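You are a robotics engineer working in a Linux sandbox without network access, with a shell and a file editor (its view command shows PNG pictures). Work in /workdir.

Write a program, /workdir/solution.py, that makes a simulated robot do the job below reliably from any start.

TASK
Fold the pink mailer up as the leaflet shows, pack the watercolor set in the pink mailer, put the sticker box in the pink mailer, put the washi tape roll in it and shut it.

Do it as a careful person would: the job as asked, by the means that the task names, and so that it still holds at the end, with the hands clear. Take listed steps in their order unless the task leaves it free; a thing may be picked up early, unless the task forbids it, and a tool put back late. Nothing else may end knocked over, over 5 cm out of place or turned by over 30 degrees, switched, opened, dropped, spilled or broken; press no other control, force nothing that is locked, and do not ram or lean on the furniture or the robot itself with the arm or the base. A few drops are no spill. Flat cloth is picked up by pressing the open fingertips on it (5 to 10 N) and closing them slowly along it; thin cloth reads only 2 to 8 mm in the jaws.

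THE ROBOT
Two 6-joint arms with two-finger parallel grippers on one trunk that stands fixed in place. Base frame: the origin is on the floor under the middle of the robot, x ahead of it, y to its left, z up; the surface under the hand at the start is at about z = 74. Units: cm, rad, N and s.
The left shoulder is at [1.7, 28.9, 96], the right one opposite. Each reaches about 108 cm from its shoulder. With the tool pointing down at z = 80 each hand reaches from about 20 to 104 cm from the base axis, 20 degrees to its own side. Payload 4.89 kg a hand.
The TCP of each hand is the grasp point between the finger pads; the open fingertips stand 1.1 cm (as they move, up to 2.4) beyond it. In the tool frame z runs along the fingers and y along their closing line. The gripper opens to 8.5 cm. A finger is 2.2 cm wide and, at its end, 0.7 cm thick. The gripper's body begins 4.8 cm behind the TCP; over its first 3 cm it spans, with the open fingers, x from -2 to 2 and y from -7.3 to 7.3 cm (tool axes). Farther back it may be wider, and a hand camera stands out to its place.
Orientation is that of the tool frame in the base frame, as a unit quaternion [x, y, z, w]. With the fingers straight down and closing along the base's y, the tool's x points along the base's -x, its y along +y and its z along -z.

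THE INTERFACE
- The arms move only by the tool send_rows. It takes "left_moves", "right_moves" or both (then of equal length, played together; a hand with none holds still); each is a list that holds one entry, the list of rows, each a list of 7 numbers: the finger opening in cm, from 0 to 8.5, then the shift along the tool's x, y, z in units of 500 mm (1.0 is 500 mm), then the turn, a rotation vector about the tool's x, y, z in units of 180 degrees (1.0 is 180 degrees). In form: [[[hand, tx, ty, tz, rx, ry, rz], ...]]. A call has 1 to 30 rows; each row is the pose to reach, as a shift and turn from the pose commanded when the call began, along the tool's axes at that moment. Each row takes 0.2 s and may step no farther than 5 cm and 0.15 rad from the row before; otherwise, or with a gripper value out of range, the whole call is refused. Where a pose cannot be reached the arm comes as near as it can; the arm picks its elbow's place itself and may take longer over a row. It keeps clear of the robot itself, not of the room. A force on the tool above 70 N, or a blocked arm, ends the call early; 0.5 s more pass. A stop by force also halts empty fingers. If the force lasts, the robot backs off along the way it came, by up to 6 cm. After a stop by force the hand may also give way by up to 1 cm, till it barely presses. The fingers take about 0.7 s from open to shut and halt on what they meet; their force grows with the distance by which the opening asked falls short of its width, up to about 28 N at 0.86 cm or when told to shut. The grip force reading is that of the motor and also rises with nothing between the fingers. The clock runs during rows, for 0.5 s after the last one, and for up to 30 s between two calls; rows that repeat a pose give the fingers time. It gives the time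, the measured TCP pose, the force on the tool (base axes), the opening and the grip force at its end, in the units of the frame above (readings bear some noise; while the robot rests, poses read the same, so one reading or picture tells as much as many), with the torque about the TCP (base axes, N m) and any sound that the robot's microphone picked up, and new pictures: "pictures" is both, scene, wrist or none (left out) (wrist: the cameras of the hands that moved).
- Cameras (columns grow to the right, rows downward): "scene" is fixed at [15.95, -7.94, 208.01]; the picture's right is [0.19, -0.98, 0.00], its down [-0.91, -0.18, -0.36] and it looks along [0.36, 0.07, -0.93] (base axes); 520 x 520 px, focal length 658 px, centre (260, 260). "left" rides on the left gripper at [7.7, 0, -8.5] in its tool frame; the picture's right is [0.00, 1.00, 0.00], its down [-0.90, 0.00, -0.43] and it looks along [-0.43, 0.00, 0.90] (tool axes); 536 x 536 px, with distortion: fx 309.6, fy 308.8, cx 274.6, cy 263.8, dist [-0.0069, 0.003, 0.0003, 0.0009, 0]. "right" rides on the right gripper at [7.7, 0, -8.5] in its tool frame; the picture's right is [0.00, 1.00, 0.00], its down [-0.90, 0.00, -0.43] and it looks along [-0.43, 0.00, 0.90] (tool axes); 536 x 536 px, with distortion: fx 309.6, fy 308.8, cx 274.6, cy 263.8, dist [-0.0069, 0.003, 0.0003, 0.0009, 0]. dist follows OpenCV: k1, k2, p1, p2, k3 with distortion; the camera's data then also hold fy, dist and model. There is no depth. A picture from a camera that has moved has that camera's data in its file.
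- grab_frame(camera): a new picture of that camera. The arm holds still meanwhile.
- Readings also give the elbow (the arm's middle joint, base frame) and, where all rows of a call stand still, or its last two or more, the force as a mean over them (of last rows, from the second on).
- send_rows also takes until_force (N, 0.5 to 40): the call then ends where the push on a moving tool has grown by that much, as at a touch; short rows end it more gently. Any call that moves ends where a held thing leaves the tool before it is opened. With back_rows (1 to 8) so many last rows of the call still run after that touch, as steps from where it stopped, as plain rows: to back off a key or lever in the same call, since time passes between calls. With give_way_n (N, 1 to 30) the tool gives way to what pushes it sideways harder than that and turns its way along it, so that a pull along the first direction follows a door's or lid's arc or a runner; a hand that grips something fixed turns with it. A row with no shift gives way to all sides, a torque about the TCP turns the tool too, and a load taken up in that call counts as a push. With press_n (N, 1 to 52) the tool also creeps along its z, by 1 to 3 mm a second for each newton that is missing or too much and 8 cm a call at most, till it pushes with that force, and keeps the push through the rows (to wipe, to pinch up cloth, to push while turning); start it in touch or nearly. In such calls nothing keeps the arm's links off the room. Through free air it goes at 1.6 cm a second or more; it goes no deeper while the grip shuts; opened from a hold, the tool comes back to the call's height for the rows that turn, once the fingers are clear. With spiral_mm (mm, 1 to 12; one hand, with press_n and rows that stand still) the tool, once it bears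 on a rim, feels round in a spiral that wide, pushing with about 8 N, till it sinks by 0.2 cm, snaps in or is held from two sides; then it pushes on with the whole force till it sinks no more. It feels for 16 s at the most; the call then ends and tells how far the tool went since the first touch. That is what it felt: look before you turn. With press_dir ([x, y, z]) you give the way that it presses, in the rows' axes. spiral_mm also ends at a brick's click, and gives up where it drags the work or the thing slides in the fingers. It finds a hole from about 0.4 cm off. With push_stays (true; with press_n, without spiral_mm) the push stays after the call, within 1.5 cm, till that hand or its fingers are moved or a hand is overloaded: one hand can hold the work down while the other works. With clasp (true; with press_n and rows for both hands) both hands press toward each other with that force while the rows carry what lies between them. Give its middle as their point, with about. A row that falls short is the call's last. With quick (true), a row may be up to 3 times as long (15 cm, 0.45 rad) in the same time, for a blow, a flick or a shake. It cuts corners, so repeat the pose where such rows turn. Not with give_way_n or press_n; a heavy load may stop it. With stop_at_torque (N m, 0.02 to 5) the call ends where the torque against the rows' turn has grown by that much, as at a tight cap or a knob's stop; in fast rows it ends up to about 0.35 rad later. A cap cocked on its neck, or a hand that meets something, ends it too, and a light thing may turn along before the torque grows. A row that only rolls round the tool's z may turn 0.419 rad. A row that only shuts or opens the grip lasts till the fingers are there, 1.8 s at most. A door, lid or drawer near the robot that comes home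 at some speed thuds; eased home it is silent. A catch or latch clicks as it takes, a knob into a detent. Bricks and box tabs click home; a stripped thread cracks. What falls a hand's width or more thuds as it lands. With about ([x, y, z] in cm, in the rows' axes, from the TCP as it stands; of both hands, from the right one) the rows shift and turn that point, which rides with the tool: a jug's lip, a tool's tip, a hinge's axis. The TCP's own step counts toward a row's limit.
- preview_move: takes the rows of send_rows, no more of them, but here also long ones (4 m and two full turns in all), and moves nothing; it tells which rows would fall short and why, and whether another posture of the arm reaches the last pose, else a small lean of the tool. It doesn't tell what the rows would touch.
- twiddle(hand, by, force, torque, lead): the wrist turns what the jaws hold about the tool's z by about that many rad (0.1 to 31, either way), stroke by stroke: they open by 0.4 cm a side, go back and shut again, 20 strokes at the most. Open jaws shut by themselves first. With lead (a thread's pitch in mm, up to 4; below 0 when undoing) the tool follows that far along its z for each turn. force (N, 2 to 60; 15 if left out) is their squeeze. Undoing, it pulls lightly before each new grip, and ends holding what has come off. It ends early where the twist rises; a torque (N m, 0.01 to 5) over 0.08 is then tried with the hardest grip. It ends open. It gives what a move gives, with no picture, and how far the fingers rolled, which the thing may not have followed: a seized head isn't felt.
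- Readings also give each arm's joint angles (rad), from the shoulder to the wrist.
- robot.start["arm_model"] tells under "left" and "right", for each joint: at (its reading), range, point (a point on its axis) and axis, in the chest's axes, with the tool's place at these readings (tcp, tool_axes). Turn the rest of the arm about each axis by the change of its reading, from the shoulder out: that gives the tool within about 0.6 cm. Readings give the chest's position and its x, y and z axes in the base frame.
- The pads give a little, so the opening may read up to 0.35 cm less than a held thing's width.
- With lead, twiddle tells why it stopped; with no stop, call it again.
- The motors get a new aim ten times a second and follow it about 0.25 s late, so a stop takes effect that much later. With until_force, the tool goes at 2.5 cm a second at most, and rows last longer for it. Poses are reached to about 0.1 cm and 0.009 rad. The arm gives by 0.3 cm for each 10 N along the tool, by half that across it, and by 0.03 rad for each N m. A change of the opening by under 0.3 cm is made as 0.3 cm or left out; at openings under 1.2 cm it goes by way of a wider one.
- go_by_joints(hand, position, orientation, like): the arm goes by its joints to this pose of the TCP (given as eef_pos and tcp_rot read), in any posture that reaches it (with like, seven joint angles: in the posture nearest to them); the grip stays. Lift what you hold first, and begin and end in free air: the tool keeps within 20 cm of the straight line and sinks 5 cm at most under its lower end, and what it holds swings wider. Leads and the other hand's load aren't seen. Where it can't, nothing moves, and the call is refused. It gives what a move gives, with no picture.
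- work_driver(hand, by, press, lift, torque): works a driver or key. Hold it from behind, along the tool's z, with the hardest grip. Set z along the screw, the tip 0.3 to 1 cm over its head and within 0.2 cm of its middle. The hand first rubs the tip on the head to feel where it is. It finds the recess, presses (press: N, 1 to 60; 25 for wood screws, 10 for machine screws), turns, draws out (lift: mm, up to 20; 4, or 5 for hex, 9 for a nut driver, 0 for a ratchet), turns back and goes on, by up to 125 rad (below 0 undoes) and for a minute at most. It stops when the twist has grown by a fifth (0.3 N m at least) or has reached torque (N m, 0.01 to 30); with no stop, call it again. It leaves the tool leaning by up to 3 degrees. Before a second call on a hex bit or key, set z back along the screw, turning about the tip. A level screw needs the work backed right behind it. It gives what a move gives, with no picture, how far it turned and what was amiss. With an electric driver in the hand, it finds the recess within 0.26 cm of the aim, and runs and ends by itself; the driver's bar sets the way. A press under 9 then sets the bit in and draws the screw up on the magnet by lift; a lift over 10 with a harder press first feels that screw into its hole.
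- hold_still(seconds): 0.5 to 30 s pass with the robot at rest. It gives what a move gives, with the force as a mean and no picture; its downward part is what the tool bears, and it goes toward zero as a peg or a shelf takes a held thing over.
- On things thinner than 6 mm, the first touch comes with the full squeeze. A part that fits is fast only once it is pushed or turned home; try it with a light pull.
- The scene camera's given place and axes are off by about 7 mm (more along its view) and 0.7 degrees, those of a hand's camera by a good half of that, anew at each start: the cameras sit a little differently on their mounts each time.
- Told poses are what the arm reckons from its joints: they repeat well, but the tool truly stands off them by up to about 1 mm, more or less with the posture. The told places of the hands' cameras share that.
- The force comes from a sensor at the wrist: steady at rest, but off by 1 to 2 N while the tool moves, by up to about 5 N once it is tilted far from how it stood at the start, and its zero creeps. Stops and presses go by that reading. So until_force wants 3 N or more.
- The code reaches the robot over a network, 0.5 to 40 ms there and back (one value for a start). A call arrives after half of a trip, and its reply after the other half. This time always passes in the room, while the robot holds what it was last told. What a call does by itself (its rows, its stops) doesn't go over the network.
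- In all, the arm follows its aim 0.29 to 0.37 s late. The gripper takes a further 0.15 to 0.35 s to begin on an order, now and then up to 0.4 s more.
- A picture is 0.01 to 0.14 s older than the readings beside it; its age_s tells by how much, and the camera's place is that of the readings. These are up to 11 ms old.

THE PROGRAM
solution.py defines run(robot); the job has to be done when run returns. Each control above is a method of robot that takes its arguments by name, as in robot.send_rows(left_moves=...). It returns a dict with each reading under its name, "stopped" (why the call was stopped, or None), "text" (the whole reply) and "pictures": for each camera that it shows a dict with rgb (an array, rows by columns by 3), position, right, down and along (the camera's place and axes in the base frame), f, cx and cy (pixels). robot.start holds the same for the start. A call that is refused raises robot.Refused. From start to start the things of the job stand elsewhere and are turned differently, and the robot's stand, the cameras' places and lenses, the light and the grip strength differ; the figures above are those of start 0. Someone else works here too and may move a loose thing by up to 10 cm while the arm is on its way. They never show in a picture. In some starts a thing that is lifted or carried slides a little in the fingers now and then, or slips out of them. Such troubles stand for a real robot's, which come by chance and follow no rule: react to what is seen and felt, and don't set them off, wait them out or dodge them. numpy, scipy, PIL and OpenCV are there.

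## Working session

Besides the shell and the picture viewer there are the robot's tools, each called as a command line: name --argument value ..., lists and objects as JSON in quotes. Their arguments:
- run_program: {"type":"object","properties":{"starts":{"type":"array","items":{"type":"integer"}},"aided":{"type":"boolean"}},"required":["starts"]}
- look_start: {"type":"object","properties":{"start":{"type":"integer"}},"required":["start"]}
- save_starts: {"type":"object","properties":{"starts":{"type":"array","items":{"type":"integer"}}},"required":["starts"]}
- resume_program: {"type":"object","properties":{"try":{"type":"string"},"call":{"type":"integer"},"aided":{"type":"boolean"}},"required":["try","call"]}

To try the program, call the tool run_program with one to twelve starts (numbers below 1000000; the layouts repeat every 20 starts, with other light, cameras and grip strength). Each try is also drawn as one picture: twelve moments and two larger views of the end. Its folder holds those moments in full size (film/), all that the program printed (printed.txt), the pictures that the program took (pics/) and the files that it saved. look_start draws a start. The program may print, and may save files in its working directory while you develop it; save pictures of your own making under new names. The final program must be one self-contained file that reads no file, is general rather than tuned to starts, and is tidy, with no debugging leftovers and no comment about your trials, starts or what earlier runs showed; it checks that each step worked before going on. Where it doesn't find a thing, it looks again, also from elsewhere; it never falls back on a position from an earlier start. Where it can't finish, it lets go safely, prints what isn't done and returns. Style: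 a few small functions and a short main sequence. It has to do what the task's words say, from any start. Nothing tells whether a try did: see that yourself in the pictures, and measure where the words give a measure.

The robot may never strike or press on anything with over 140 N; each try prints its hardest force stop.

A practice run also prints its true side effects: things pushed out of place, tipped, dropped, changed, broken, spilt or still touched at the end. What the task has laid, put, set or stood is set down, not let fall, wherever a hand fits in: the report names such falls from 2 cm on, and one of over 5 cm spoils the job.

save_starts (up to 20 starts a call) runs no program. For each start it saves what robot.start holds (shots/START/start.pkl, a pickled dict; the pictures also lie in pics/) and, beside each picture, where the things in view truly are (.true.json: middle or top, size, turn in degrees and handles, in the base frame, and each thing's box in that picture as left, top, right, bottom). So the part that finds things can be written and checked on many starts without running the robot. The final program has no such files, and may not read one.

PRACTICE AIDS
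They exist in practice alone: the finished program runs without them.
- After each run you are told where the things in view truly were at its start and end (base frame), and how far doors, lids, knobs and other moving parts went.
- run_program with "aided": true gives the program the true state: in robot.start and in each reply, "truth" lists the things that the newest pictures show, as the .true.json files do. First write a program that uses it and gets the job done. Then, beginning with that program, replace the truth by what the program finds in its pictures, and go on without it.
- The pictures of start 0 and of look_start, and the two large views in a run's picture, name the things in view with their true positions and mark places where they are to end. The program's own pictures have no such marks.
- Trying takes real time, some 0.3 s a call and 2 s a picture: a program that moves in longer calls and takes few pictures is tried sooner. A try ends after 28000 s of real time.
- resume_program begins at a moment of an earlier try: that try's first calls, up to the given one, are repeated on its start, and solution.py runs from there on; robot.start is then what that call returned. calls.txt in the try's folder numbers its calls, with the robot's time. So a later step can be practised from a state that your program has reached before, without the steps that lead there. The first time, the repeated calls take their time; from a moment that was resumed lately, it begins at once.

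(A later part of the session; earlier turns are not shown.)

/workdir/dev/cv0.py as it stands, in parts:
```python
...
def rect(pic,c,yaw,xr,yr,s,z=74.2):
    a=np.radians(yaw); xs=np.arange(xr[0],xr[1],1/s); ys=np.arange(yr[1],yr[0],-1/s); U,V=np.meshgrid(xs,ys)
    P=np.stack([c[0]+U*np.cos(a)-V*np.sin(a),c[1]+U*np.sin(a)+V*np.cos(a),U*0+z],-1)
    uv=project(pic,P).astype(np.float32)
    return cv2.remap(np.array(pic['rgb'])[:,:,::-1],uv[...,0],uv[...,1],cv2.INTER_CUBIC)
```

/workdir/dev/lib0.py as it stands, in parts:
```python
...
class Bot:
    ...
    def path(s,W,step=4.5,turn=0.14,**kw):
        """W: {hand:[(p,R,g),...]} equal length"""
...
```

View /workdir/v/a.png

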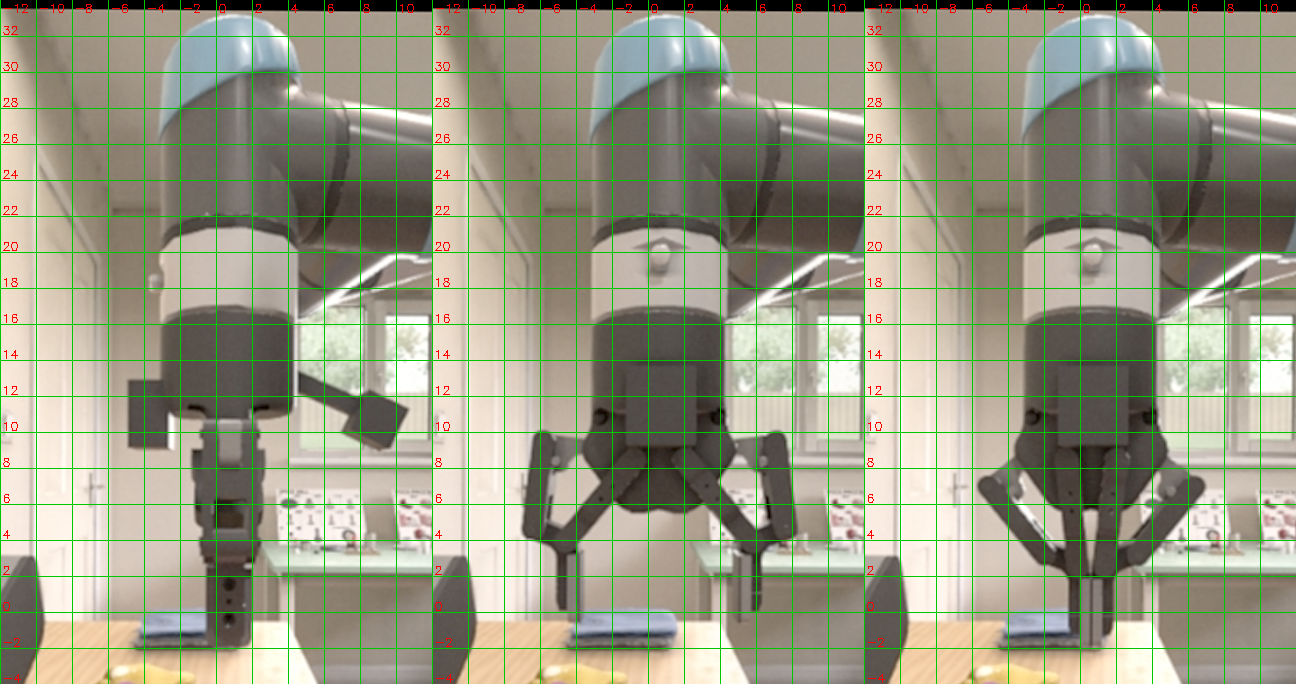

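```bash
cd /workdir; ls dev runs; cat dev/lib0.py; cat dev/cv0.py; cat dev/mk
```

```text
dev:
cv0.py
e1.py
e2.py
e3.py
lib0.py
mk
mont.py

runs:
002_start4
003_start4
004_start4
005_start4
006_start4
007_start4
008_start4
009_start4
010_start4
011_start4
012_start4
013_start4
014_start4
015_start4
016_start4
import numpy as np, cv2, json, pickle
from scipy.spatial.transform import Rotation as Rot, Slerp
np.set_printoptions(precision=2, suppress=True, linewidth=170)
def A(*a): return np.array(a, float)
def unit(v): v=np.asarray(v,float); return v/np.linalg.norm(v)
def frame(z, x):
    z=unit(z); x=np.asarray(x,float); x=unit(x-z*(x@z)); return np.c_[x,np.cross(z,x),z]
def rot(axis,deg): return Rot.from_rotvec(unit(axis)*np.radians(deg)).as_matrix()
X,Y,Z=np.eye(3)
DOWN=frame(-Z,-X)
class Bot:
    def __init__(s,robot):
        s.r=robot; s.last=robot.start; s.T={}; s.n=0
        s.p={}; s.R={}; s.g={}
        for h in ('left','right'):
            s.sync(h); s.g[h]=min(8.5,s.last[h+'_grip_width'])
        s.note(robot.start)
    def note(s,o):
        s.last=o
        for t in (o.get('truth') or []): s.T[t['name'].replace('pink mailer ','')]=t
    def pos(s,h): return np.array(s.last[h+'_eef_pos'])
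    def ori(s,h): return Rot.from_quat(s.last[h+'_tcp_rot']).as_matrix()
    def F(s,h): return np.array(s.last[h+'_force'])
    def sync(s,h): s.p[h]=s.pos(h); s.R[h]=s.ori(h)
    def path(s,W,step=4.5,turn=0.14,**kw):
        """W: {hand:[(p,R,g),...]} equal length"""
        hs=list(W); cur={h:(s.p[h],s.R[h],s.g[h]) for h in hs}; rows={h:[] for h in hs}
        for i in range(len(W[hs[0]])):
            tg={}
            for h in hs:
                w=W[h][i]; tg[h]=tuple(c if a is None else a for a,c in zip(w,cur[h]))
            n=1
            for h in hs:
                n=max(n,int(np.ceil(np.linalg.norm(tg[h][0]-cur[h][0])/step)),int(np.ceil(Rot.from_matrix(cur[h][1].T@tg[h][1]).magnitude()/turn)))
            for h in hs:
                rv=Rot.from_matrix(cur[h][1].T@tg[h][1]).as_rotvec()
                for k in range(1,n+1):
                    rows[h].append((cur[h][0]+(tg[h][0]-cur[h][0])*k/n,cur[h][1]@Rot.from_rotvec(rv*k/n).as_matrix(),tg[h][2]))
            cur=tg
        N=len(rows[hs[0]]); pics=kw.pop('pictures',None)
        for a in range(0,N,30):
            args=dict(kw)
            if a+30>=N and pics: args['pictures']=pics
            for h in hs:
                args[h+'_moves']=[[[float(g)]+list(map(float,s.R[h].T@(p-s.p[h])/50))+list(map(float,Rot.from_matrix(s.R[h].T@R).as_rotvec()/np.pi)) for p,R,g in rows[h][a:a+30]]]
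            o=s.r.send_rows(**args); s.note(o)
            for h in hs:
                s.p[h],s.R[h],s.g[h]=rows[h][min(a+30,N)-1]
                off=np.linalg.norm(s.pos(h)-s.p[h])
                if o['stopped'] or 'press_n' in kw or off>1.2:
                    if off>1.2 and not o['stopped'] and 'press_n' not in kw: print('SHORT',h,off,o['text'][:300])
                    s.sync(h)
            if o['stopped']:
                (print('stopped:',o['stopped'][:110]) if 'as much as was asked' not in o['stopped'] else 0); break
        return o
    def go(s,h,p=None,R=None,g=None,**kw): return s.path({h:[(p,R,g)]},**kw)
    def snap(s,cam,name=None):
        o=s.r.grab_frame(camera=cam)
        for t in (o.get('truth') or []): s.T[t['name'].replace('pink mailer ','')]=t
        pic=o['pictures'][cam]
        if name:
            cv2.imwrite(name+'.png',np.array(pic['rgb'])[:,:,::-1]); pickle.dump((pic,dict(s.T)),open(name+'.pkl','wb'))
        return pic
    def mailer(s):
        m=s.T['pink mailer']; return A(m['centre'][0],m['centre'][1],74.0), rot(Z,m['yaw'])
    def ang(s,tag=''):
        m=s.T['pink mailer']
        print(tag,'t=%.1f'%s.last['time'],m['centre'],m['yaw'],m['tilt'],{''.join(w[0] for w in k.split())+('' if k!='lid' else 'id'):t['now'] for k,t in s.T.items() if 'now' in t and abs(t['now'])>0.5})
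TIP=2.4
def tipz(g): return np.interp(g,[0,2,4,6,7.5,8.5],[2.4,2.35,2.2,1.85,1.45,1.1])
def at(tip,R,g=0): return tip-R[:,2]*tipz(g)
def press(b,h,n,d=-Z,rows=6,**kw):
    return b.path({h:[(None,None,None)]*rows},press_n=n,press_dir=list(map(float,b.R[h].T@d)),**kw)
def lean(to,deg,cam):
    """tool whose body leans by deg toward horizontal direction to; camera side cam"""
    a=np.radians(deg); return frame(-(np.cos(a)*Z+np.sin(a)*unit(to)),cam)
import numpy as np,cv2,pickle
def project(pic,P):
    d=np.asarray(P,float)-pic['position']; z=d@pic['along']; x=d@pic['right']/z; y=d@pic['down']/z
    if 'dist' in pic:
        k1,k2,p1,p2,k3=pic['dist']; r=x*x+y*y; k=1+k1*r+k2*r*r+k3*r**3
        x,y=x*k+2*p1*x*y+p2*(r+2*x*x),y*k+p1*(r+2*y*y)+2*p2*x*y
    return np.stack([pic['cx']+pic['f']*x,pic['cy']+pic.get('fy',pic['f'])*y],-1)
def rect(pic,c,yaw,xr,yr,s,z=74.2):
    a=np.radians(yaw); xs=np.arange(xr[0],xr[1],1/s); ys=np.arange(yr[1],yr[0],-1/s); U,V=np.meshgrid(xs,ys)
    P=np.stack([c[0]+U*np.cos(a)-V*np.sin(a),c[1]+U*np.sin(a)+V*np.cos(a),U*0+z],-1)
    uv=project(pic,P).astype(np.float32)
    return cv2.remap(np.array(pic['rgb'])[:,:,::-1],uv[...,0],uv[...,1],cv2.INTER_CUBIC)
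#!/bin/bash
cd /workdir/dev; cat "$@" > ../solution.py
```

View /workdir/start0/pics/000_scene.png

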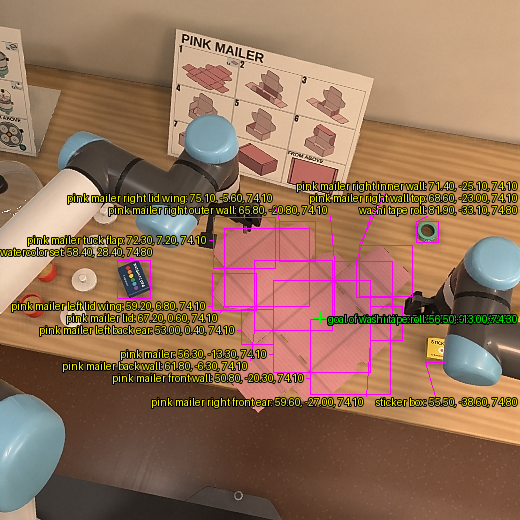

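```bash
cd /workdir; cat dev/e2.py | head -80; python3 -c "
import pickle,json
s=pickle.load(open('shots/4/start.pkl','rb'))
print(s.keys())
print(json.dumps(s['arm_model'])[:3000])
for k in s:
    if k not in('arm_model','pictures','text'): print(k,s[k])
"; ls shots/4 shots/4/pics
```

```text
def run(robot):
    b=Bot(robot); c,M=b.mailer()
    W=lambda x,y,z: c+M@A(x,y,z)
    RL=M@lean(A(0,1,0),50,Z)
    al=3.5;R=M@lean(-Y,al,X); g=6; off=M@rot(X,al)@A(0,3,0)+Z*0.7*np.sin(np.radians(al))
    b.path({'left':[(at(W(0,-1,12),RL,8.5),RL,8.5)],'right':[(at(W(3,-20,12),R),R,g)]})
    b.path({'left':[(at(W(0,-1,2.0),RL,8.5),RL,8.5)],'right':[(at(W(2.5,-13.5,3),R,g)+off,R,g)]})
    o=press(b,'left',40,push_stays=True)
    r=6.45; d=0.6
    b.go('right',at(W(2.5,-12.8,0.0),R,g)+off); f0=b.F('right')
    b.go('right',at(W(2.5,-12.1+d,0.0),R,g)+off,step=0.3); print('edge',M.T@(b.pos('right')-off+R[:,2]*tipz(g)-c),M.T@b.F('right'))
    p=b.p['right']
    for a in (4,8,12,16,20,25,30):
        b.go('right',p+M@A(0,r*(1-np.cos(np.radians(a))),r*np.sin(np.radians(a))),step=0.3,pictures='wrist'); b.ang(f'   {M.T@(b.pos("right")-p)} F{M.T@b.F("right")}')
    b.go('right',b.p['right']+M@A(0,-2,0),pictures='wrist'); b.ang('rel')
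    if b.T['front wall']['now']<5: return
    c,M=b.mailer()
    R=M@frame(-Z,-Y); off=M@A(0,-1.1,0)
    b.go('right',at(W(2.5,-15,6),R)+off);b.go('right',None,R,0)
    for a in (45,60,75,90,105,120,135):
        a0=np.radians(b.T['front wall']['now'])
        z=3.5 if a<125 else 3.0
        if a<90:
            b.go('right',at(W(2.5,-13,max(0.1,r*np.sin(a0)-0.8)),R)+off)
            b.path({'right':[(at(W(2.5,-5.65-r*np.cos(t)-0.1,max(0.1,r*np.sin(t)-0.8)),R)+off,None,None) for t in np.linspace(a0,np.radians(a),8)]},pictures='wrist')
        else: 
            b.go('right',at(W(2.5,-13,z),R)+off)
            y=-5.65-z/np.tan(np.radians(a))-0.15/np.sin(np.radians(a))
            b.go('right',at(W(2.5,y,z),R)+off,step=1,pictures='wrist')
        b.note(robot.hold_still(seconds=0.5)); s=f'a{a} F{M.T@np.array(b.last["right_mean force"])} held {b.T["front wall"]["now"]}'
        b.go('right',b.p['right']-M@Y*6,step=1,pictures='wrist')
        b.ang(s)
    for t in (5,20,30):
        b.note(robot.hold_still(seconds=t)); b.snap('right'); b.ang('later')
dict_keys(['stopped', 'text', 'time', 'left_eef_pos', 'left_tcp_rot', 'left_force', 'left_moment', 'left_grip_width', 'left_grasp_force', 'left_joint angles', 'left_elbow', 'right_eef_pos', 'right_tcp_rot', 'right_force', 'right_moment', 'right_grip_width', 'right_grasp_force', 'right_joint angles', 'right_elbow', 'chest position', 'chest axes', 'pictures', 'arm_model'])
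{"left": {"at": [0.23213, 0.21485, 0.0, 1.63153, 1.84516, 1.57115, 0.23387], "range": [[-2.96706, 2.96706], [-1.65806, 1.95477], [0.0, 0.0], [0.03491, 2.86234], [-1.15192, 4.76475], [-2.96706, 2.96706], [-3.05433, 3.05433]], "point": [[6.0, 42.0, 0.0], [2.83, 28.57, 0.0], [2.83, 28.57, 0.0], [14.65, 39.23, 41.52], [51.36, 30.56, 30.86], [48.44, 18.2, 30.86], [58.16, 15.9, 20.85]], "axis": [[0.0, 0.0, -1.0], [0.2301, 0.9732, 0.0], [0.0, 0.0, 0.0], [0.2301, 0.9732, 0.0], [-0.2301, -0.9732, 0.0], [0.9732, -0.2301, -0.0011], [0.001, -0.0006, 1.0]], "slides": [false, false, false, false, false, false, false], "tcp": [58.15, 15.91, 6.64], "tool_axes": [[-1.0, -0.0017, 0.001], [-0.0017, 1.0, 0.0006], [-0.001, 0.0006, -1.0]]}, "right": {"at": [-0.24417, 0.26389, 0.0, 1.68128, 1.94482, 1.5708, -0.24417], "range": [[-2.96706, 2.96706], [-1.65806, 1.95477], [0.0, 0.0], [0.03491, 2.86234], [-1.15192, 4.76475], [-2.96706, 2.96706], [-3.05433, 3.05433]], "point": [[6.0, -42.0, 0.0], [9.34, -28.61, 0.0], [9.34, -28.61, 0.0], [16.92, -44.0, 41.03], [52.33, -52.82, 26.7], [55.4, -40.5, 26.7], [65.1, -42.92, 16.69]], "axis": [[0.0, 0.0, 1.0], [0.2418, 0.9703, 0.0], [0.0, 0.0, 0.0], [0.2418, 0.9703, 0.0], [-0.2418, -0.9703, 0.0], [-0.9703, 0.2418, 0.0002], [-0.0002, 0.0001, -1.0]], "slides": [false, false, false, false, false, false, false], "tcp": [65.1, -42.92, 2.49], "tool_axes": [[-1.0, 0.0001, 0.0002], [0.0001, 1.0, 0.0001], [-0.0002, 0.0001, -1.0]]}}
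stopped None
time 0.0
left_eef_pos [58.14, 15.92, 102.64]
left_tcp_rot [-0.001, 1.0, 0.0, -0.001]
left_force [0.0, 0.0, 0.0]
left_moment [0.0, 0.0, 0.0]
left_grip_width 8.52
left_grasp_force 0.0
left_joint angles [0.232, 0.215, 0.0, 1.632, 1.845, 1.571, 0.234]
left_elbow [14.69, 39.2, 137.51]
right_eef_pos [65.1, -42.92, 98.49]
right_tcp_rot [0.0, 1.0, 0.0, 0.0]
right_force [0.0, 0.0, 0.0]
right_moment [0.0, 0.0, 0.0]
right_grip_width 8.52
right_grasp_force 0.1
right_joint angles [-0.244, 0.264, 0.0, 1.681, 1.944, 1.571, -0.244]
right_elbow [16.92, -44.0, 136.99]
chest position [0.01, 0.01, 96.02]
chest axes [[1.0, 0.0, 0.0], [0.0, 1.0, 0.0], [0.0, 0.0, 1.0]]
shots/4:
pics
start.pkl

shots/4/pics:
000_left.json
000_left.png
000_left.true.json
000_right.json
000_right.png
000_right.true.json
000_scene.json
000_scene.png
000_scene.true.json
```

```bash
cd /workdir; python3 -c "
import json,glob
for i in range(20):
    t=json.load(open(glob.glob('shots/%d/pics/*scene.true.json'%i)[0]))
    if isinstance(t,dict): t=t.get('things',t)
    d={x['name']:x for x in t}
    def f(n):
        x=d.get(n)
        return '-' if x is None else '(%.0f,%.0f,%.0f)'%(x['centre'][0],x['centre'][1],x.get('yaw',0))
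    print(i,f('pink mailer'),f('watercolor set'),f('sticker box'),f('washi tape roll'))
t=json.load(open(glob.glob('shots/4/pics/*scene.true.json')[0]))
for x in t: print(x)
" | cut -c1-330; nproc; free -g
```

```text
0 (56,-13,-38) (58,28,-145) (56,-39,-89) (82,-33,149)
1 (78,-8,65) (70,30,27) (57,-19,172) (69,-36,78)
2 (70,-4,-70) (76,19,21) (71,-43,48) (63,-29,109)
3 (60,6,-14) (45,29,177) (45,-18,157) (62,-18,-7)
4 (57,-2,-63) (68,26,-90) (48,-35,113) (47,-25,26)
5 (67,3,-161) (57,22,165) (57,-30,173) (69,-36,133)
6 (59,-11,134) (70,12,26) (80,-39,-121) (50,-51,-149)
7 (54,-11,-94) (49,30,-142) (61,-37,72) (71,-36,-158)
8 (74,0,-109) (73,34,46) (90,-26,166) (77,-24,180)
9 (69,-8,-105) (71,20,-17) (75,-45,-168) (64,-48,-145)
10 (64,3,-81) (59,29,79) (84,-24,-35) (77,-35,-128)
11 (58,6,-98) (72,31,167) (58,-38,55) (64,-22,-62)
12 (68,-5,5) (73,35,57) (74,-25,-167) (59,-32,-127)
13 (64,-3,-78) (63,32,-86) (56,-24,81) (82,-21,-40)
14 (56,7,-59) (59,33,-99) (68,-27,34) (50,-19,92)
15 (62,-9,61) (57,21,-118) (75,-34,-120) (56,-37,115)
16 (60,-11,-73) (55,22,0) (62,-46,129) (76,-34,-2)
17 (58,3,-40) (56,35,-8) (51,-25,105) (60,-26,-161)
18 (63,8,-61) (67,33,-179) (67,-24,63) (57,-34,125)
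19 (49,-9,-88) (47,24,-11) (50,-38,-24) (68,-37,-51)
time_s
things
2
               total        used        free      shared  buff/cache   available
Mem:               3           0           3           0           0           3
Swap:              0           0           0
```

```bash
cd /workdir/dev; cat > kin.py <<'EOF'
import numpy as np, pickle
from scipy.spatial.transform import Rotation as Rot
_s=pickle.load(open('/workdir/shots/4/start.pkl','rb')); AM=_s['arm_model']; CH=np.array([0,0,96.0])
J=[0,1,3,4,5,6]
def fk(h,q):
    m=AM[h]; R=np.eye(3); t=CH.copy(); pts=[]; axs=[]
    for k,j in enumerate(J):
        p=np.array(m['point'][j]); a=np.array(m['axis'][j]); a=a/np.linalg.norm(a)
        pts.append(R@p+t); axs.append(R@a)
        r=Rot.from_rotvec(a*(q[k]-m['at'][j])).as_matrix()
        t=t+R@(p-r@p); R=R@r
    return R@np.array(m['tcp'])+t, R@np.array(m['tool_axes']).T, np.array(pts), np.array(axs)
def q0(h): return np.array(AM[h]['at'])[J]
def ik(h,p,R,q=None):
    q=q0(h) if q is None else q.copy()
    for it in range(400):
        P,Q,pts,axs=fk(h,q); e=np.r_[(p-P)/30,Rot.from_matrix(R@Q.T).as_rotvec()]
        n=np.linalg.norm(e)
        if n<1e-4: break
        if n>0.1: e*=0.1/n
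        Jm=np.r_[np.cross(axs,P-pts).T/30,axs.T]
        q=q+Jm.T@np.linalg.solve(Jm@Jm.T+1e-4*np.eye(6),e)
    rg=np.array(AM[h]['range'])[J]
    return q,n<1e-3,np.min(np.r_[q-rg[:,0],rg[:,1]-q])
def seg(a,b,r,n=None):
    n=n or max(2,int(np.linalg.norm(b-a)/(r*0.6))+1); return [np.r_[a+(b-a)*t,r] for t in np.linspace(0,1,n)]
def tool_spheres(g):
    A=lambda *a:np.array(a,float); S=[]; tz=np.interp(g,[0,4,6,8.5],[2.4,2.2,1.85,1.1])
    for s in(-1,1):
        for x in(-.55,.55): S+=seg(A(x,s*(g/2+.45),tz-.5),A(x,s*(g/2+.65),tz-3.8),.55)
        w=6.2+1.1*g/8.5
        for x in(-1,1):
            S+=seg(A(x,s*(g/2+1.3),tz-4.8),A(x,s*(w-1),-6.5+3*g/8.5),1.0); S+=seg(A(x,s*(w-1),-6.5+3*g/8.5),A(x,s*(w-1.5),-8.5),1.0)
    for y in(-2,0,2): S+=seg(A(0,y,-6.8),A(0,y,-10),2)
    S+=seg(A(0,0,-12),A(0,0,-28),4)
    S+=[np.r_[8.5,0,-10.2,2.1]]+seg(A(4,0,-12.5),A(8,0,-12),1.0)+[np.r_[-4,0,-10.5,2.3]]
    return np.array(S)
def spheres(h,q,g):
    P,Q,pts,axs=fk(h,q); T=tool_spheres(g); T=np.c_[T[:,:3]@Q.T+P,T[:,3]]
    w=P-24.2*Q[:,2]; d=(pts[4]-pts[3])/np.linalg.norm(pts[4]-pts[3]); e=(w-pts[4])/np.linalg.norm(w-pts[4])
    S=seg(pts[2],pts[3],4.2)+seg(pts[3]-2*d,pts[4],4.2)+seg(pts[4]-3*e,w,4.2)+seg(pts[1],pts[2]+13*d,6)
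    return np.r_[T,np.array(S)]
def gap(a,b):
    D=np.linalg.norm(a[:,None,:3]-b[None,:,:3],axis=2)-a[:,None,3]-b[None,:,3]; i,j=np.unravel_index(D.argmin(),D.shape); return D[i,j],a[i,:3]
EOF
python3 - <<'EOF'
import sys; sys.path.insert(0,'/workdir/dev')
from kin import *; from cv0 import *
import pickle,cv2
s=pickle.load(open('/workdir/shots/0/start.pkl','rb'))
for h in('left','right'):
    q=np.array(s[h+'_joint angles'])[J]; print(fk(h,q)[0],s[h+'_eef_pos'])
s=pickle.load(open('/workdir/shots/4/start.pkl','rb'))
im=rect(s['pictures']['scene'],(60,0),-90,(-70,70),(-30,50),6,74)
for x in range(35,110,5):
    v=int((50-(x-60))*6); cv2.line(im,(0,v),(12,v),(0,255,0),1); cv2.putText(im,str(x),(14,v+4),0,0.35,(0,255,0),1)
cv2.imwrite('/workdir/v/a.png',im)
EOF
```

```text
[ 63.97072288   8.69389664 100.43477936] [63.91, 8.72, 100.35]
[ 53.44305255 -32.8835337   98.55353636] [53.44, -32.88, 98.53]
```

View /workdir/v/a.png

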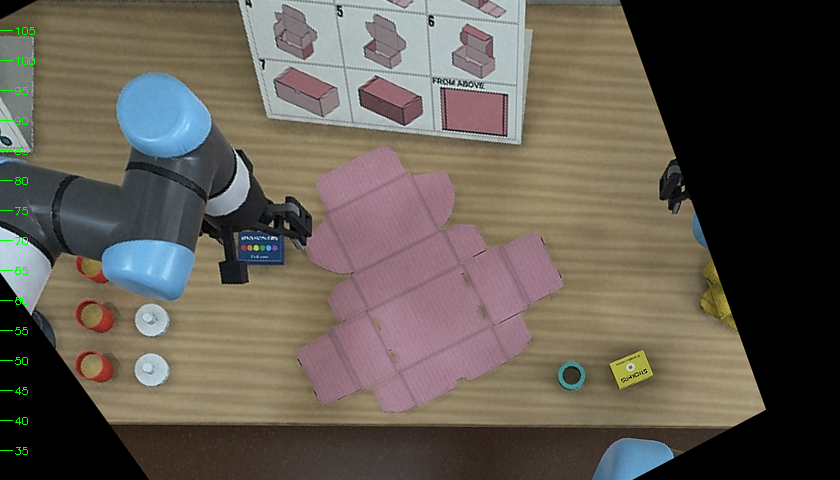

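```bash
cd /workdir/dev; cat > lib1.py <<'EOF'
import numpy as np, cv2, json, pickle
from scipy.spatial.transform import Rotation as Rot
np.set_printoptions(precision=1, suppress=True, linewidth=170)
def A(*a): return np.array(a, float)
def unit(v): v=np.asarray(v,float); return v/np.linalg.norm(v)
def frame(z, x):
    z=unit(z); x=np.asarray(x,float); x=unit(x-z*(x@z)); return np.c_[x,np.cross(z,x),z]
def rot(axis,deg): return Rot.from_rotvec(unit(axis)*np.radians(deg)).as_matrix()
def sin(d): return np.sin(np.radians(d))
def cos(d): return np.cos(np.radians(d))
def az(d): return A(cos(d),sin(d),0)
def wrap(d): return (d+180)%360-180
X,Y,Z=np.eye(3)
def tipz(g): return np.interp(g,[0,2,4,6,7.5,8.5],[2.4,2.35,2.2,1.85,1.45,1.1])
def lean(to,deg,cam):
    return frame(-(cos(deg)*Z+sin(deg)*unit(to)),cam)
def backoff(R,n):
    """tip centre offset from a plane with outward normal n"""
    return n*(1.1*abs(R[:,0]@n)+0.7*abs(R[:,1]@n))
L,Rt='left','right'
class Bot:
    """poses are (tip, R, g) in the work frame (c, M)"""
    def __init__(s,robot):
        s.r=robot; s.T={}; s.note(robot.start); s.p={}; s.R={}; s.g={}; s.c=A(0,0,0); s.M=np.eye(3); s.log=[]
        for h in (L,Rt):
            s.sync(h); s.g[h]=float(np.clip(s.last[h+'_grip_width'],0,8.5))
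            if s.g[h]<0.3: s.g[h]=0.
    def note(s,o):
        s.last=o
        for t in (o.get('truth') or []): s.T[t['name'].replace('pink mailer ','')]=t
        return o
    def sync(s,h): s.p[h]=np.array(s.last[h+'_eef_pos']); s.R[h]=Rot.from_quat(s.last[h+'_tcp_rot']).as_matrix()
    def F(s,h): return s.M.T@np.array(s.last[h+'_force'])
    def tip(s,h):
        R=Rot.from_quat(s.last[h+'_tcp_rot']).as_matrix()
        return s.M.T@(s.last[h+'_eef_pos']+R[:,2]*tipz(max(s.g[h],s.last[h+'_grip_width']))-s.c)
    def aim(s,h): return s.M.T@(s.p[h]+s.R[h][:,2]*tipz(s.g[h])-s.c), s.M.T@s.R[h], s.g[h]
    def path(s,W,step=4.5,turn=0.14,settle=False,**kw):
        hs=list(W); rows={h:[] for h in hs}; cur={h:s.aim(h) for h in hs}
        n=max(len(W[h]) for h in hs)
        W={h:list(W[h])+[(None,None,None)]*(n-len(W[h])+2*settle) for h in hs}
        for i in range(len(W[hs[0]])):
            tg={h:tuple(c if a is None else a for a,c in zip(W[h][i],cur[h])) for h in hs}
            rv={h:Rot.from_matrix(cur[h][1].T@tg[h][1]).as_rotvec() for h in hs}
            n=int(np.ceil(max([1]+[max((np.linalg.norm(tg[h][0]-cur[h][0]))/step,np.linalg.norm(rv[h])/turn) for h in hs])-1e-6))
            for h in hs:
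                for k in range(1,n+1):
                    R=s.M@cur[h][1]@Rot.from_rotvec(rv[h]*k/n).as_matrix(); t=cur[h][0]+(tg[h][0]-cur[h][0])*k/n
                    tz=tipz(cur[h][2])+(tipz(tg[h][2])-tipz(cur[h][2]))*k/n
                    rows[h].append((s.c+s.M@t-R[:,2]*tz,R,tg[h][2]))
            cur=tg
        N=len(rows[hs[0]]); pics=kw.pop('pictures',None)
        for a in range(0,N,30):
            args=dict(kw)
            if a+30>=N and pics: args['pictures']=pics
            for h in hs:
                args[h+'_moves']=[[[float(g)]+list(map(float,s.R[h].T@(p-s.p[h])/50))+list(map(float,Rot.from_matrix(s.R[h].T@R).as_rotvec()/np.pi)) for p,R,g in rows[h][a:a+30]]]
            o=s.note(s.r.send_rows(**args))
            for h in hs:
                s.p[h],s.R[h],s.g[h]=rows[h][min(a+30,N)-1]
                off=np.linalg.norm(o[h+'_eef_pos']-s.p[h])
                if o['stopped'] or 'press_n' in kw or (settle and a+30>=N): s.sync(h)
                elif off>1.0: print('SHORT',h,off,o['text'][:300])
            if o['stopped']:
                (print('stopped:',o['stopped'][:140]) if 'as much as was asked' not in o['stopped'] else 0); break
        return o
    def go(s,h,*w,**kw): return s.path({h:[tuple(x)+(None,)*(3-len(x)) for x in w]},step=kw.pop('step',4.2),**kw)
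    def both(s,l,r,**kw):
        f=lambda w:[tuple(x)+(None,)*(3-len(x)) for x in w]
        return s.path({L:f(l),Rt:f(r)},step=kw.pop('step',4.2),**kw)
    def press(s,h,n,*w,d=-Z,**kw):
        return s.go(h,*(w or [()]*5),press_n=n,press_dir=list(map(float,s.aim(h)[1].T@d)),**kw)
    def by(s,h,d): return s.aim(h)[0]+d
    def wait(s,t): return s.note(s.r.hold_still(seconds=t))
    def snap(s,cam,name=None):
        o=s.r.grab_frame(camera=cam)
        for t in (o.get('truth') or []): s.T[t['name'].replace('pink mailer ','')]=t
        pic=o['pictures'][cam]
        if name:
            cv2.imwrite(name+'.png',np.array(pic['rgb'])[:,:,::-1]); pickle.dump((pic,dict(s.T)),open(name+'.pkl','wb'))
        return pic
    def locate(s):
        s.snap('scene'); m=s.T['pink mailer']; s.c=A(m['centre'][0],m['centre'][1],74.0); s.M=rot(Z,m['yaw']); return m['yaw']
    def ang(s,tag='',cam='scene',name=None):
        if cam: s.snap(cam,name)
        m=s.T['pink mailer']
        print(tag,'t%.0f'%s.last['time'],m['centre'],m['yaw'],m['tilt'],' '.join('%s=%.0f'%(''.join(w[0] for w in k.split())+('' if k!='lid' else 'id'),t['now']) for k,t in s.T.items() if 'now' in t and abs(t['now'])>1.5))
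DOWN=frame(-Z,-Y)
EOF
cat > s0.py <<'EOF'
def drag(b,goal):
    yaw=b.locate(); d=wrap(-90-yaw); h=L
    R=b.M.T@rot(Z,-d/2-90)@DOWN
    b.go(h,(A(0,5,12),R,8.5),(A(0,5,1),))
    b.press(h,10)
    t=b.M.T@(goal+5*X-b.c); t[2]=b.aim(h)[0][2]; mid=t+b.M.T@X*12
    b.press(h,10,(mid,),step=2.5)
    z=b.aim(h)[0][2]; mid[2]=z
    b.press(h,10,(mid,rot(Z,d)@R),step=2.5)
    t[2]=b.aim(h)[0][2]
    b.press(h,10,(t,),step=2.5)
    b.go(h,(b.by(h,8*Z),),settle=True)
    b.locate(); b.ang('dragged',None)
def run(robot):
    b=Bot(robot); b.c=A(0,0,74); b.M=rot(Z,-90)
    b.go(Rt,(A(38,36,20),DOWN,0),(A(38,34,-1.2),))
    b.go(Rt,(A(38,42,-1.2),),until_force=4); print(b.tip(Rt),b.F(Rt)); edge=b.tip(Rt)[1]+1.1
    b.go(Rt,(b.by(Rt,-2*Y),),(b.by(Rt,-2*Y+20*Z),),settle=True); b.snap(Rt,'edge')
    print('edge',edge)
    drag(b,A(edge+3.35,0,74))
EOF
./mk lib1.py s0.py
```

```text
(no output)
```

run_program --starts '[4]' --aided true

```text
start 4: the program ran to its end; ended at 18 s after 12 calls; force stops 0; side effects: none; picture: runs/017_start4/film.png
truly, at the start (base frame, cm): pink mailer middle [57.0, -1.8, 74.1], turned -63.0 degrees; watercolor set middle [68.1, 25.9, 74.8], turned -90.0 degrees; pink mailer inside top [57.3, -1.6, 74.3], turned -63.0 degrees; sticker box middle [48.5, -35.1, 74.8], turned 113.0 degrees; washi tape roll middle [47.4, -25.3, 74.8], turned 26.0 degrees; yellow painting t-shirt middle [64.7, -58.0, 76.2], its own corners (two of the hem, then the upper outer ends) [[59.6, -60.3, 74.3], [65.1, -57.4, 74.2], [67.9, -64.2, 74.1], [60.3, -46.5, 74.1]], the middle of its top edge [69.2, -54.5, 74.2], 22% lying open; pink mailer left back ear middle [59.8, 12.0, 74.1], turned to 0.0 degrees (shut 90.0, open 0.0); pink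 mailer left wall top middle [49.9, 12.2, 74.1], turned to 0.0 degrees (shut 90.0, open 0.0); pink mailer left outer wall middle [51.5, 9.0, 74.1], turned to -0.0 degrees (shut 90.0, open 0.0); pink mailer left inner wall middle [48.3, 15.4, 74.1], turned to 0.0 degrees (shut 90.0, open 0.0); pink mailer left lid wing middle [68.1, 15.2, 74.1], turned to 0.0 degrees (shut 90.0, open 0.0); pink mailer back wall middle [64.9, 2.3, 74.1], turned to -0.0 degrees (shut 90.0, open 0.0); pink mailer lid middle [72.7, 6.2, 74.1], turned to -0.0 degrees (shut 90.0, open 0.0); pink mailer left front ear middle [44.2, 4.1, 74.1], turned to -0.0 degrees (shut 90.0, open 0.0); pink mailer right inner wall middle [65.7, -18.9, 74.1], turned to 0.0 degrees (shut 90.0, open 0.0); pink mailer tuck flap middle [80.2, 10.0, 74.1], turned to -0.0 degrees (shut 90.0, open 0.0)
truly, at the end (base frame, cm): pink mailer middle [47.1, -1.8, 74.2], turned -61.0 degrees; watercolor set middle [68.1, 25.9, 74.8], turned -90.0 degrees; pink mailer inside top [47.5, -1.6, 74.3], turned -61.0 degrees; sticker box middle [48.5, -35.1, 74.8], turned 113.0 degrees; washi tape roll middle [47.4, -25.3, 74.8], turned 26.0 degrees; pink mailer back wall middle [54.9, 2.5, 74.2], turned to -0.0 degrees (shut 90.0, open 0.0); pink mailer front wall middle [39.3, -6.0, 74.2], turned to 0.1 degrees (shut 90.0, open 0.0); pink mailer left outer wall middle [41.3, 8.9, 74.2], turned to 0.0 degrees (shut 90.0, open 0.0); pink mailer left back ear middle [49.6, 12.1, 74.2], turned to 0.1 degrees (shut 90.0, open 0.0); pink mailer right outer wall middle [52.9, -12.4, 74.2], turned to 0.0 degrees (shut 90.0, open 0.0); pink mailer left front ear middle [34.2, 3.7, 74.2], turned to 0.1 degrees (shut 90.0, open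 0.0); pink mailer right back ear middle [60.1, -7.2, 74.2], turned to 0.1 degrees (shut 90.0, open 0.0); pink mailer left wall top middle [39.6, 12.0, 74.2], turned to -0.0 degrees (shut 90.0, open 0.0); pink mailer right front ear middle [44.7, -15.6, 74.2], turned to 0.1 degrees (shut 90.0, open 0.0); pink mailer lid middle [62.6, 6.7, 74.2], turned to 0.0 degrees (shut 90.0, open 0.0); pink mailer right wall top middle [54.6, -15.5, 74.2], turned to -0.0 degrees (shut 90.0, open 0.0)
truly, parts that move: pink mailer left back ear turns from 90 (shut) to 0 (open) degrees: 0 at the start, 0 to 0.1 on the way, 0.1 at the end; pink mailer left wall top turns from 90 (shut) to 0 (open) degrees: 0 at the start, 0 to 0 on the way, -0 at the end; pink mailer left outer wall turns from 90 (shut) to 0 (open) degrees: -0 at the start, -0 to -0 on the way, 0 at the end; pink mailer left inner wall turns from 90 (shut) to 0 (open) degrees: 0 at the start, 0 to 0 on the way, 0 at the end; pink mailer left lid wing turns from 90 (shut) to 0 (open) degrees: 0 at the start, 0 to 0 on the way, 0 at the end; pink mailer back wall turns from 90 (shut) to 0 (open) degrees: -0 at the start, -0 to -0 on the way, -0 at the end; pink mailer lid turns from 90 (shut) to 0 (open) degrees: -0 at the start, -0 to -0 on the way, 0 at the end; pink mailer left front ear turns from 90 (shut) to 0 (open) degrees: -0 at the start, -0 to 0.1 on the way, 0.1 at the end
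[38.  38.4 -1.3] [-0.8 -1.  -0.4]
edge 39.47479999040001
stopped: stopped in row 3 (left hand): the held thing left the tool; the commanded pose is now the measured one
dragged t17 [47.1, -1.8, 74.2] -61.0 0
```

```bash
cd /workdir; cut -c1-260 runs/017_start4/calls.txt; ls runs/017_start4 runs/017_start4/pics
```

```text
1 3.5 s send_rows
2 6.2 s send_rows
3 8.4 s send_rows
4 8.5 s grab_frame
5 8.5 s grab_frame
6 11.0 s send_rows
7 12.6 s send_rows
8 13.4 s send_rows
9 14.9 s send_rows
10 16.5 s send_rows
11 17.4 s send_rows
12 17.5 s grab_frame
runs/017_start4:
calls.txt
edge.pkl
edge.png
film
film.png
pics
printed.txt
solution.py

runs/017_start4/pics:
000_left.json
000_left.png
000_right.json
000_right.png
000_scene.json
000_scene.png
005_right.json
005_right.png
006_scene.json
006_scene.png
014_scene.json
014_scene.png
```

View /workdir/runs/017_start4/edge.png

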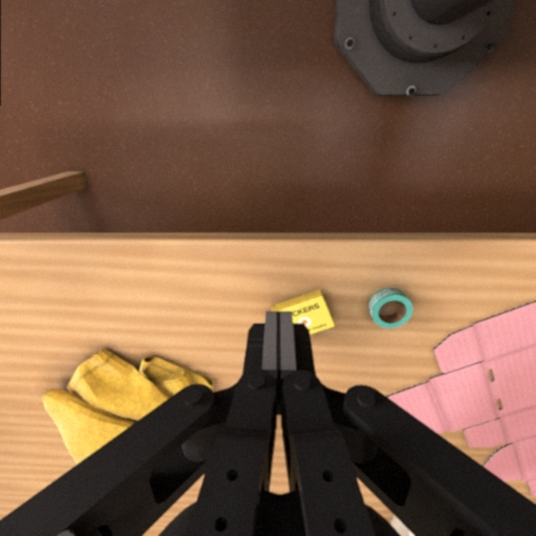

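```bash
cd /workdir/dev; cat > e4.py <<'EOF'
def run(robot):
    b=Bot(robot); yaw=b.locate(); h=L
    R=b.M.T@rot(Z,-90)@DOWN
    b.go(h,(A(0,5,12),R,8.5),(A(0,5,0.6),))
    for n,st,turn in((10,1,.05),(20,1,.05),(20,2.5,.14)):
        b.press(h,n); print(n,b.tip(h),b.F(h))
        for d in(4,-4):
            b.press(h,n,(b.by(h,d*Y),),step=st,pictures='wrist'); b.ang(f' {b.tip(h)} {b.F(h)}',None)
        for d in(-15,15):
            b.press(h,n,(None,rot(Z,d)@b.aim(h)[1]),turn=turn,pictures='wrist'); b.ang(f' r {b.tip(h)} {b.F(h)}',None)
EOF
./mk lib1.py e4.py
```

```text
(no output)
```

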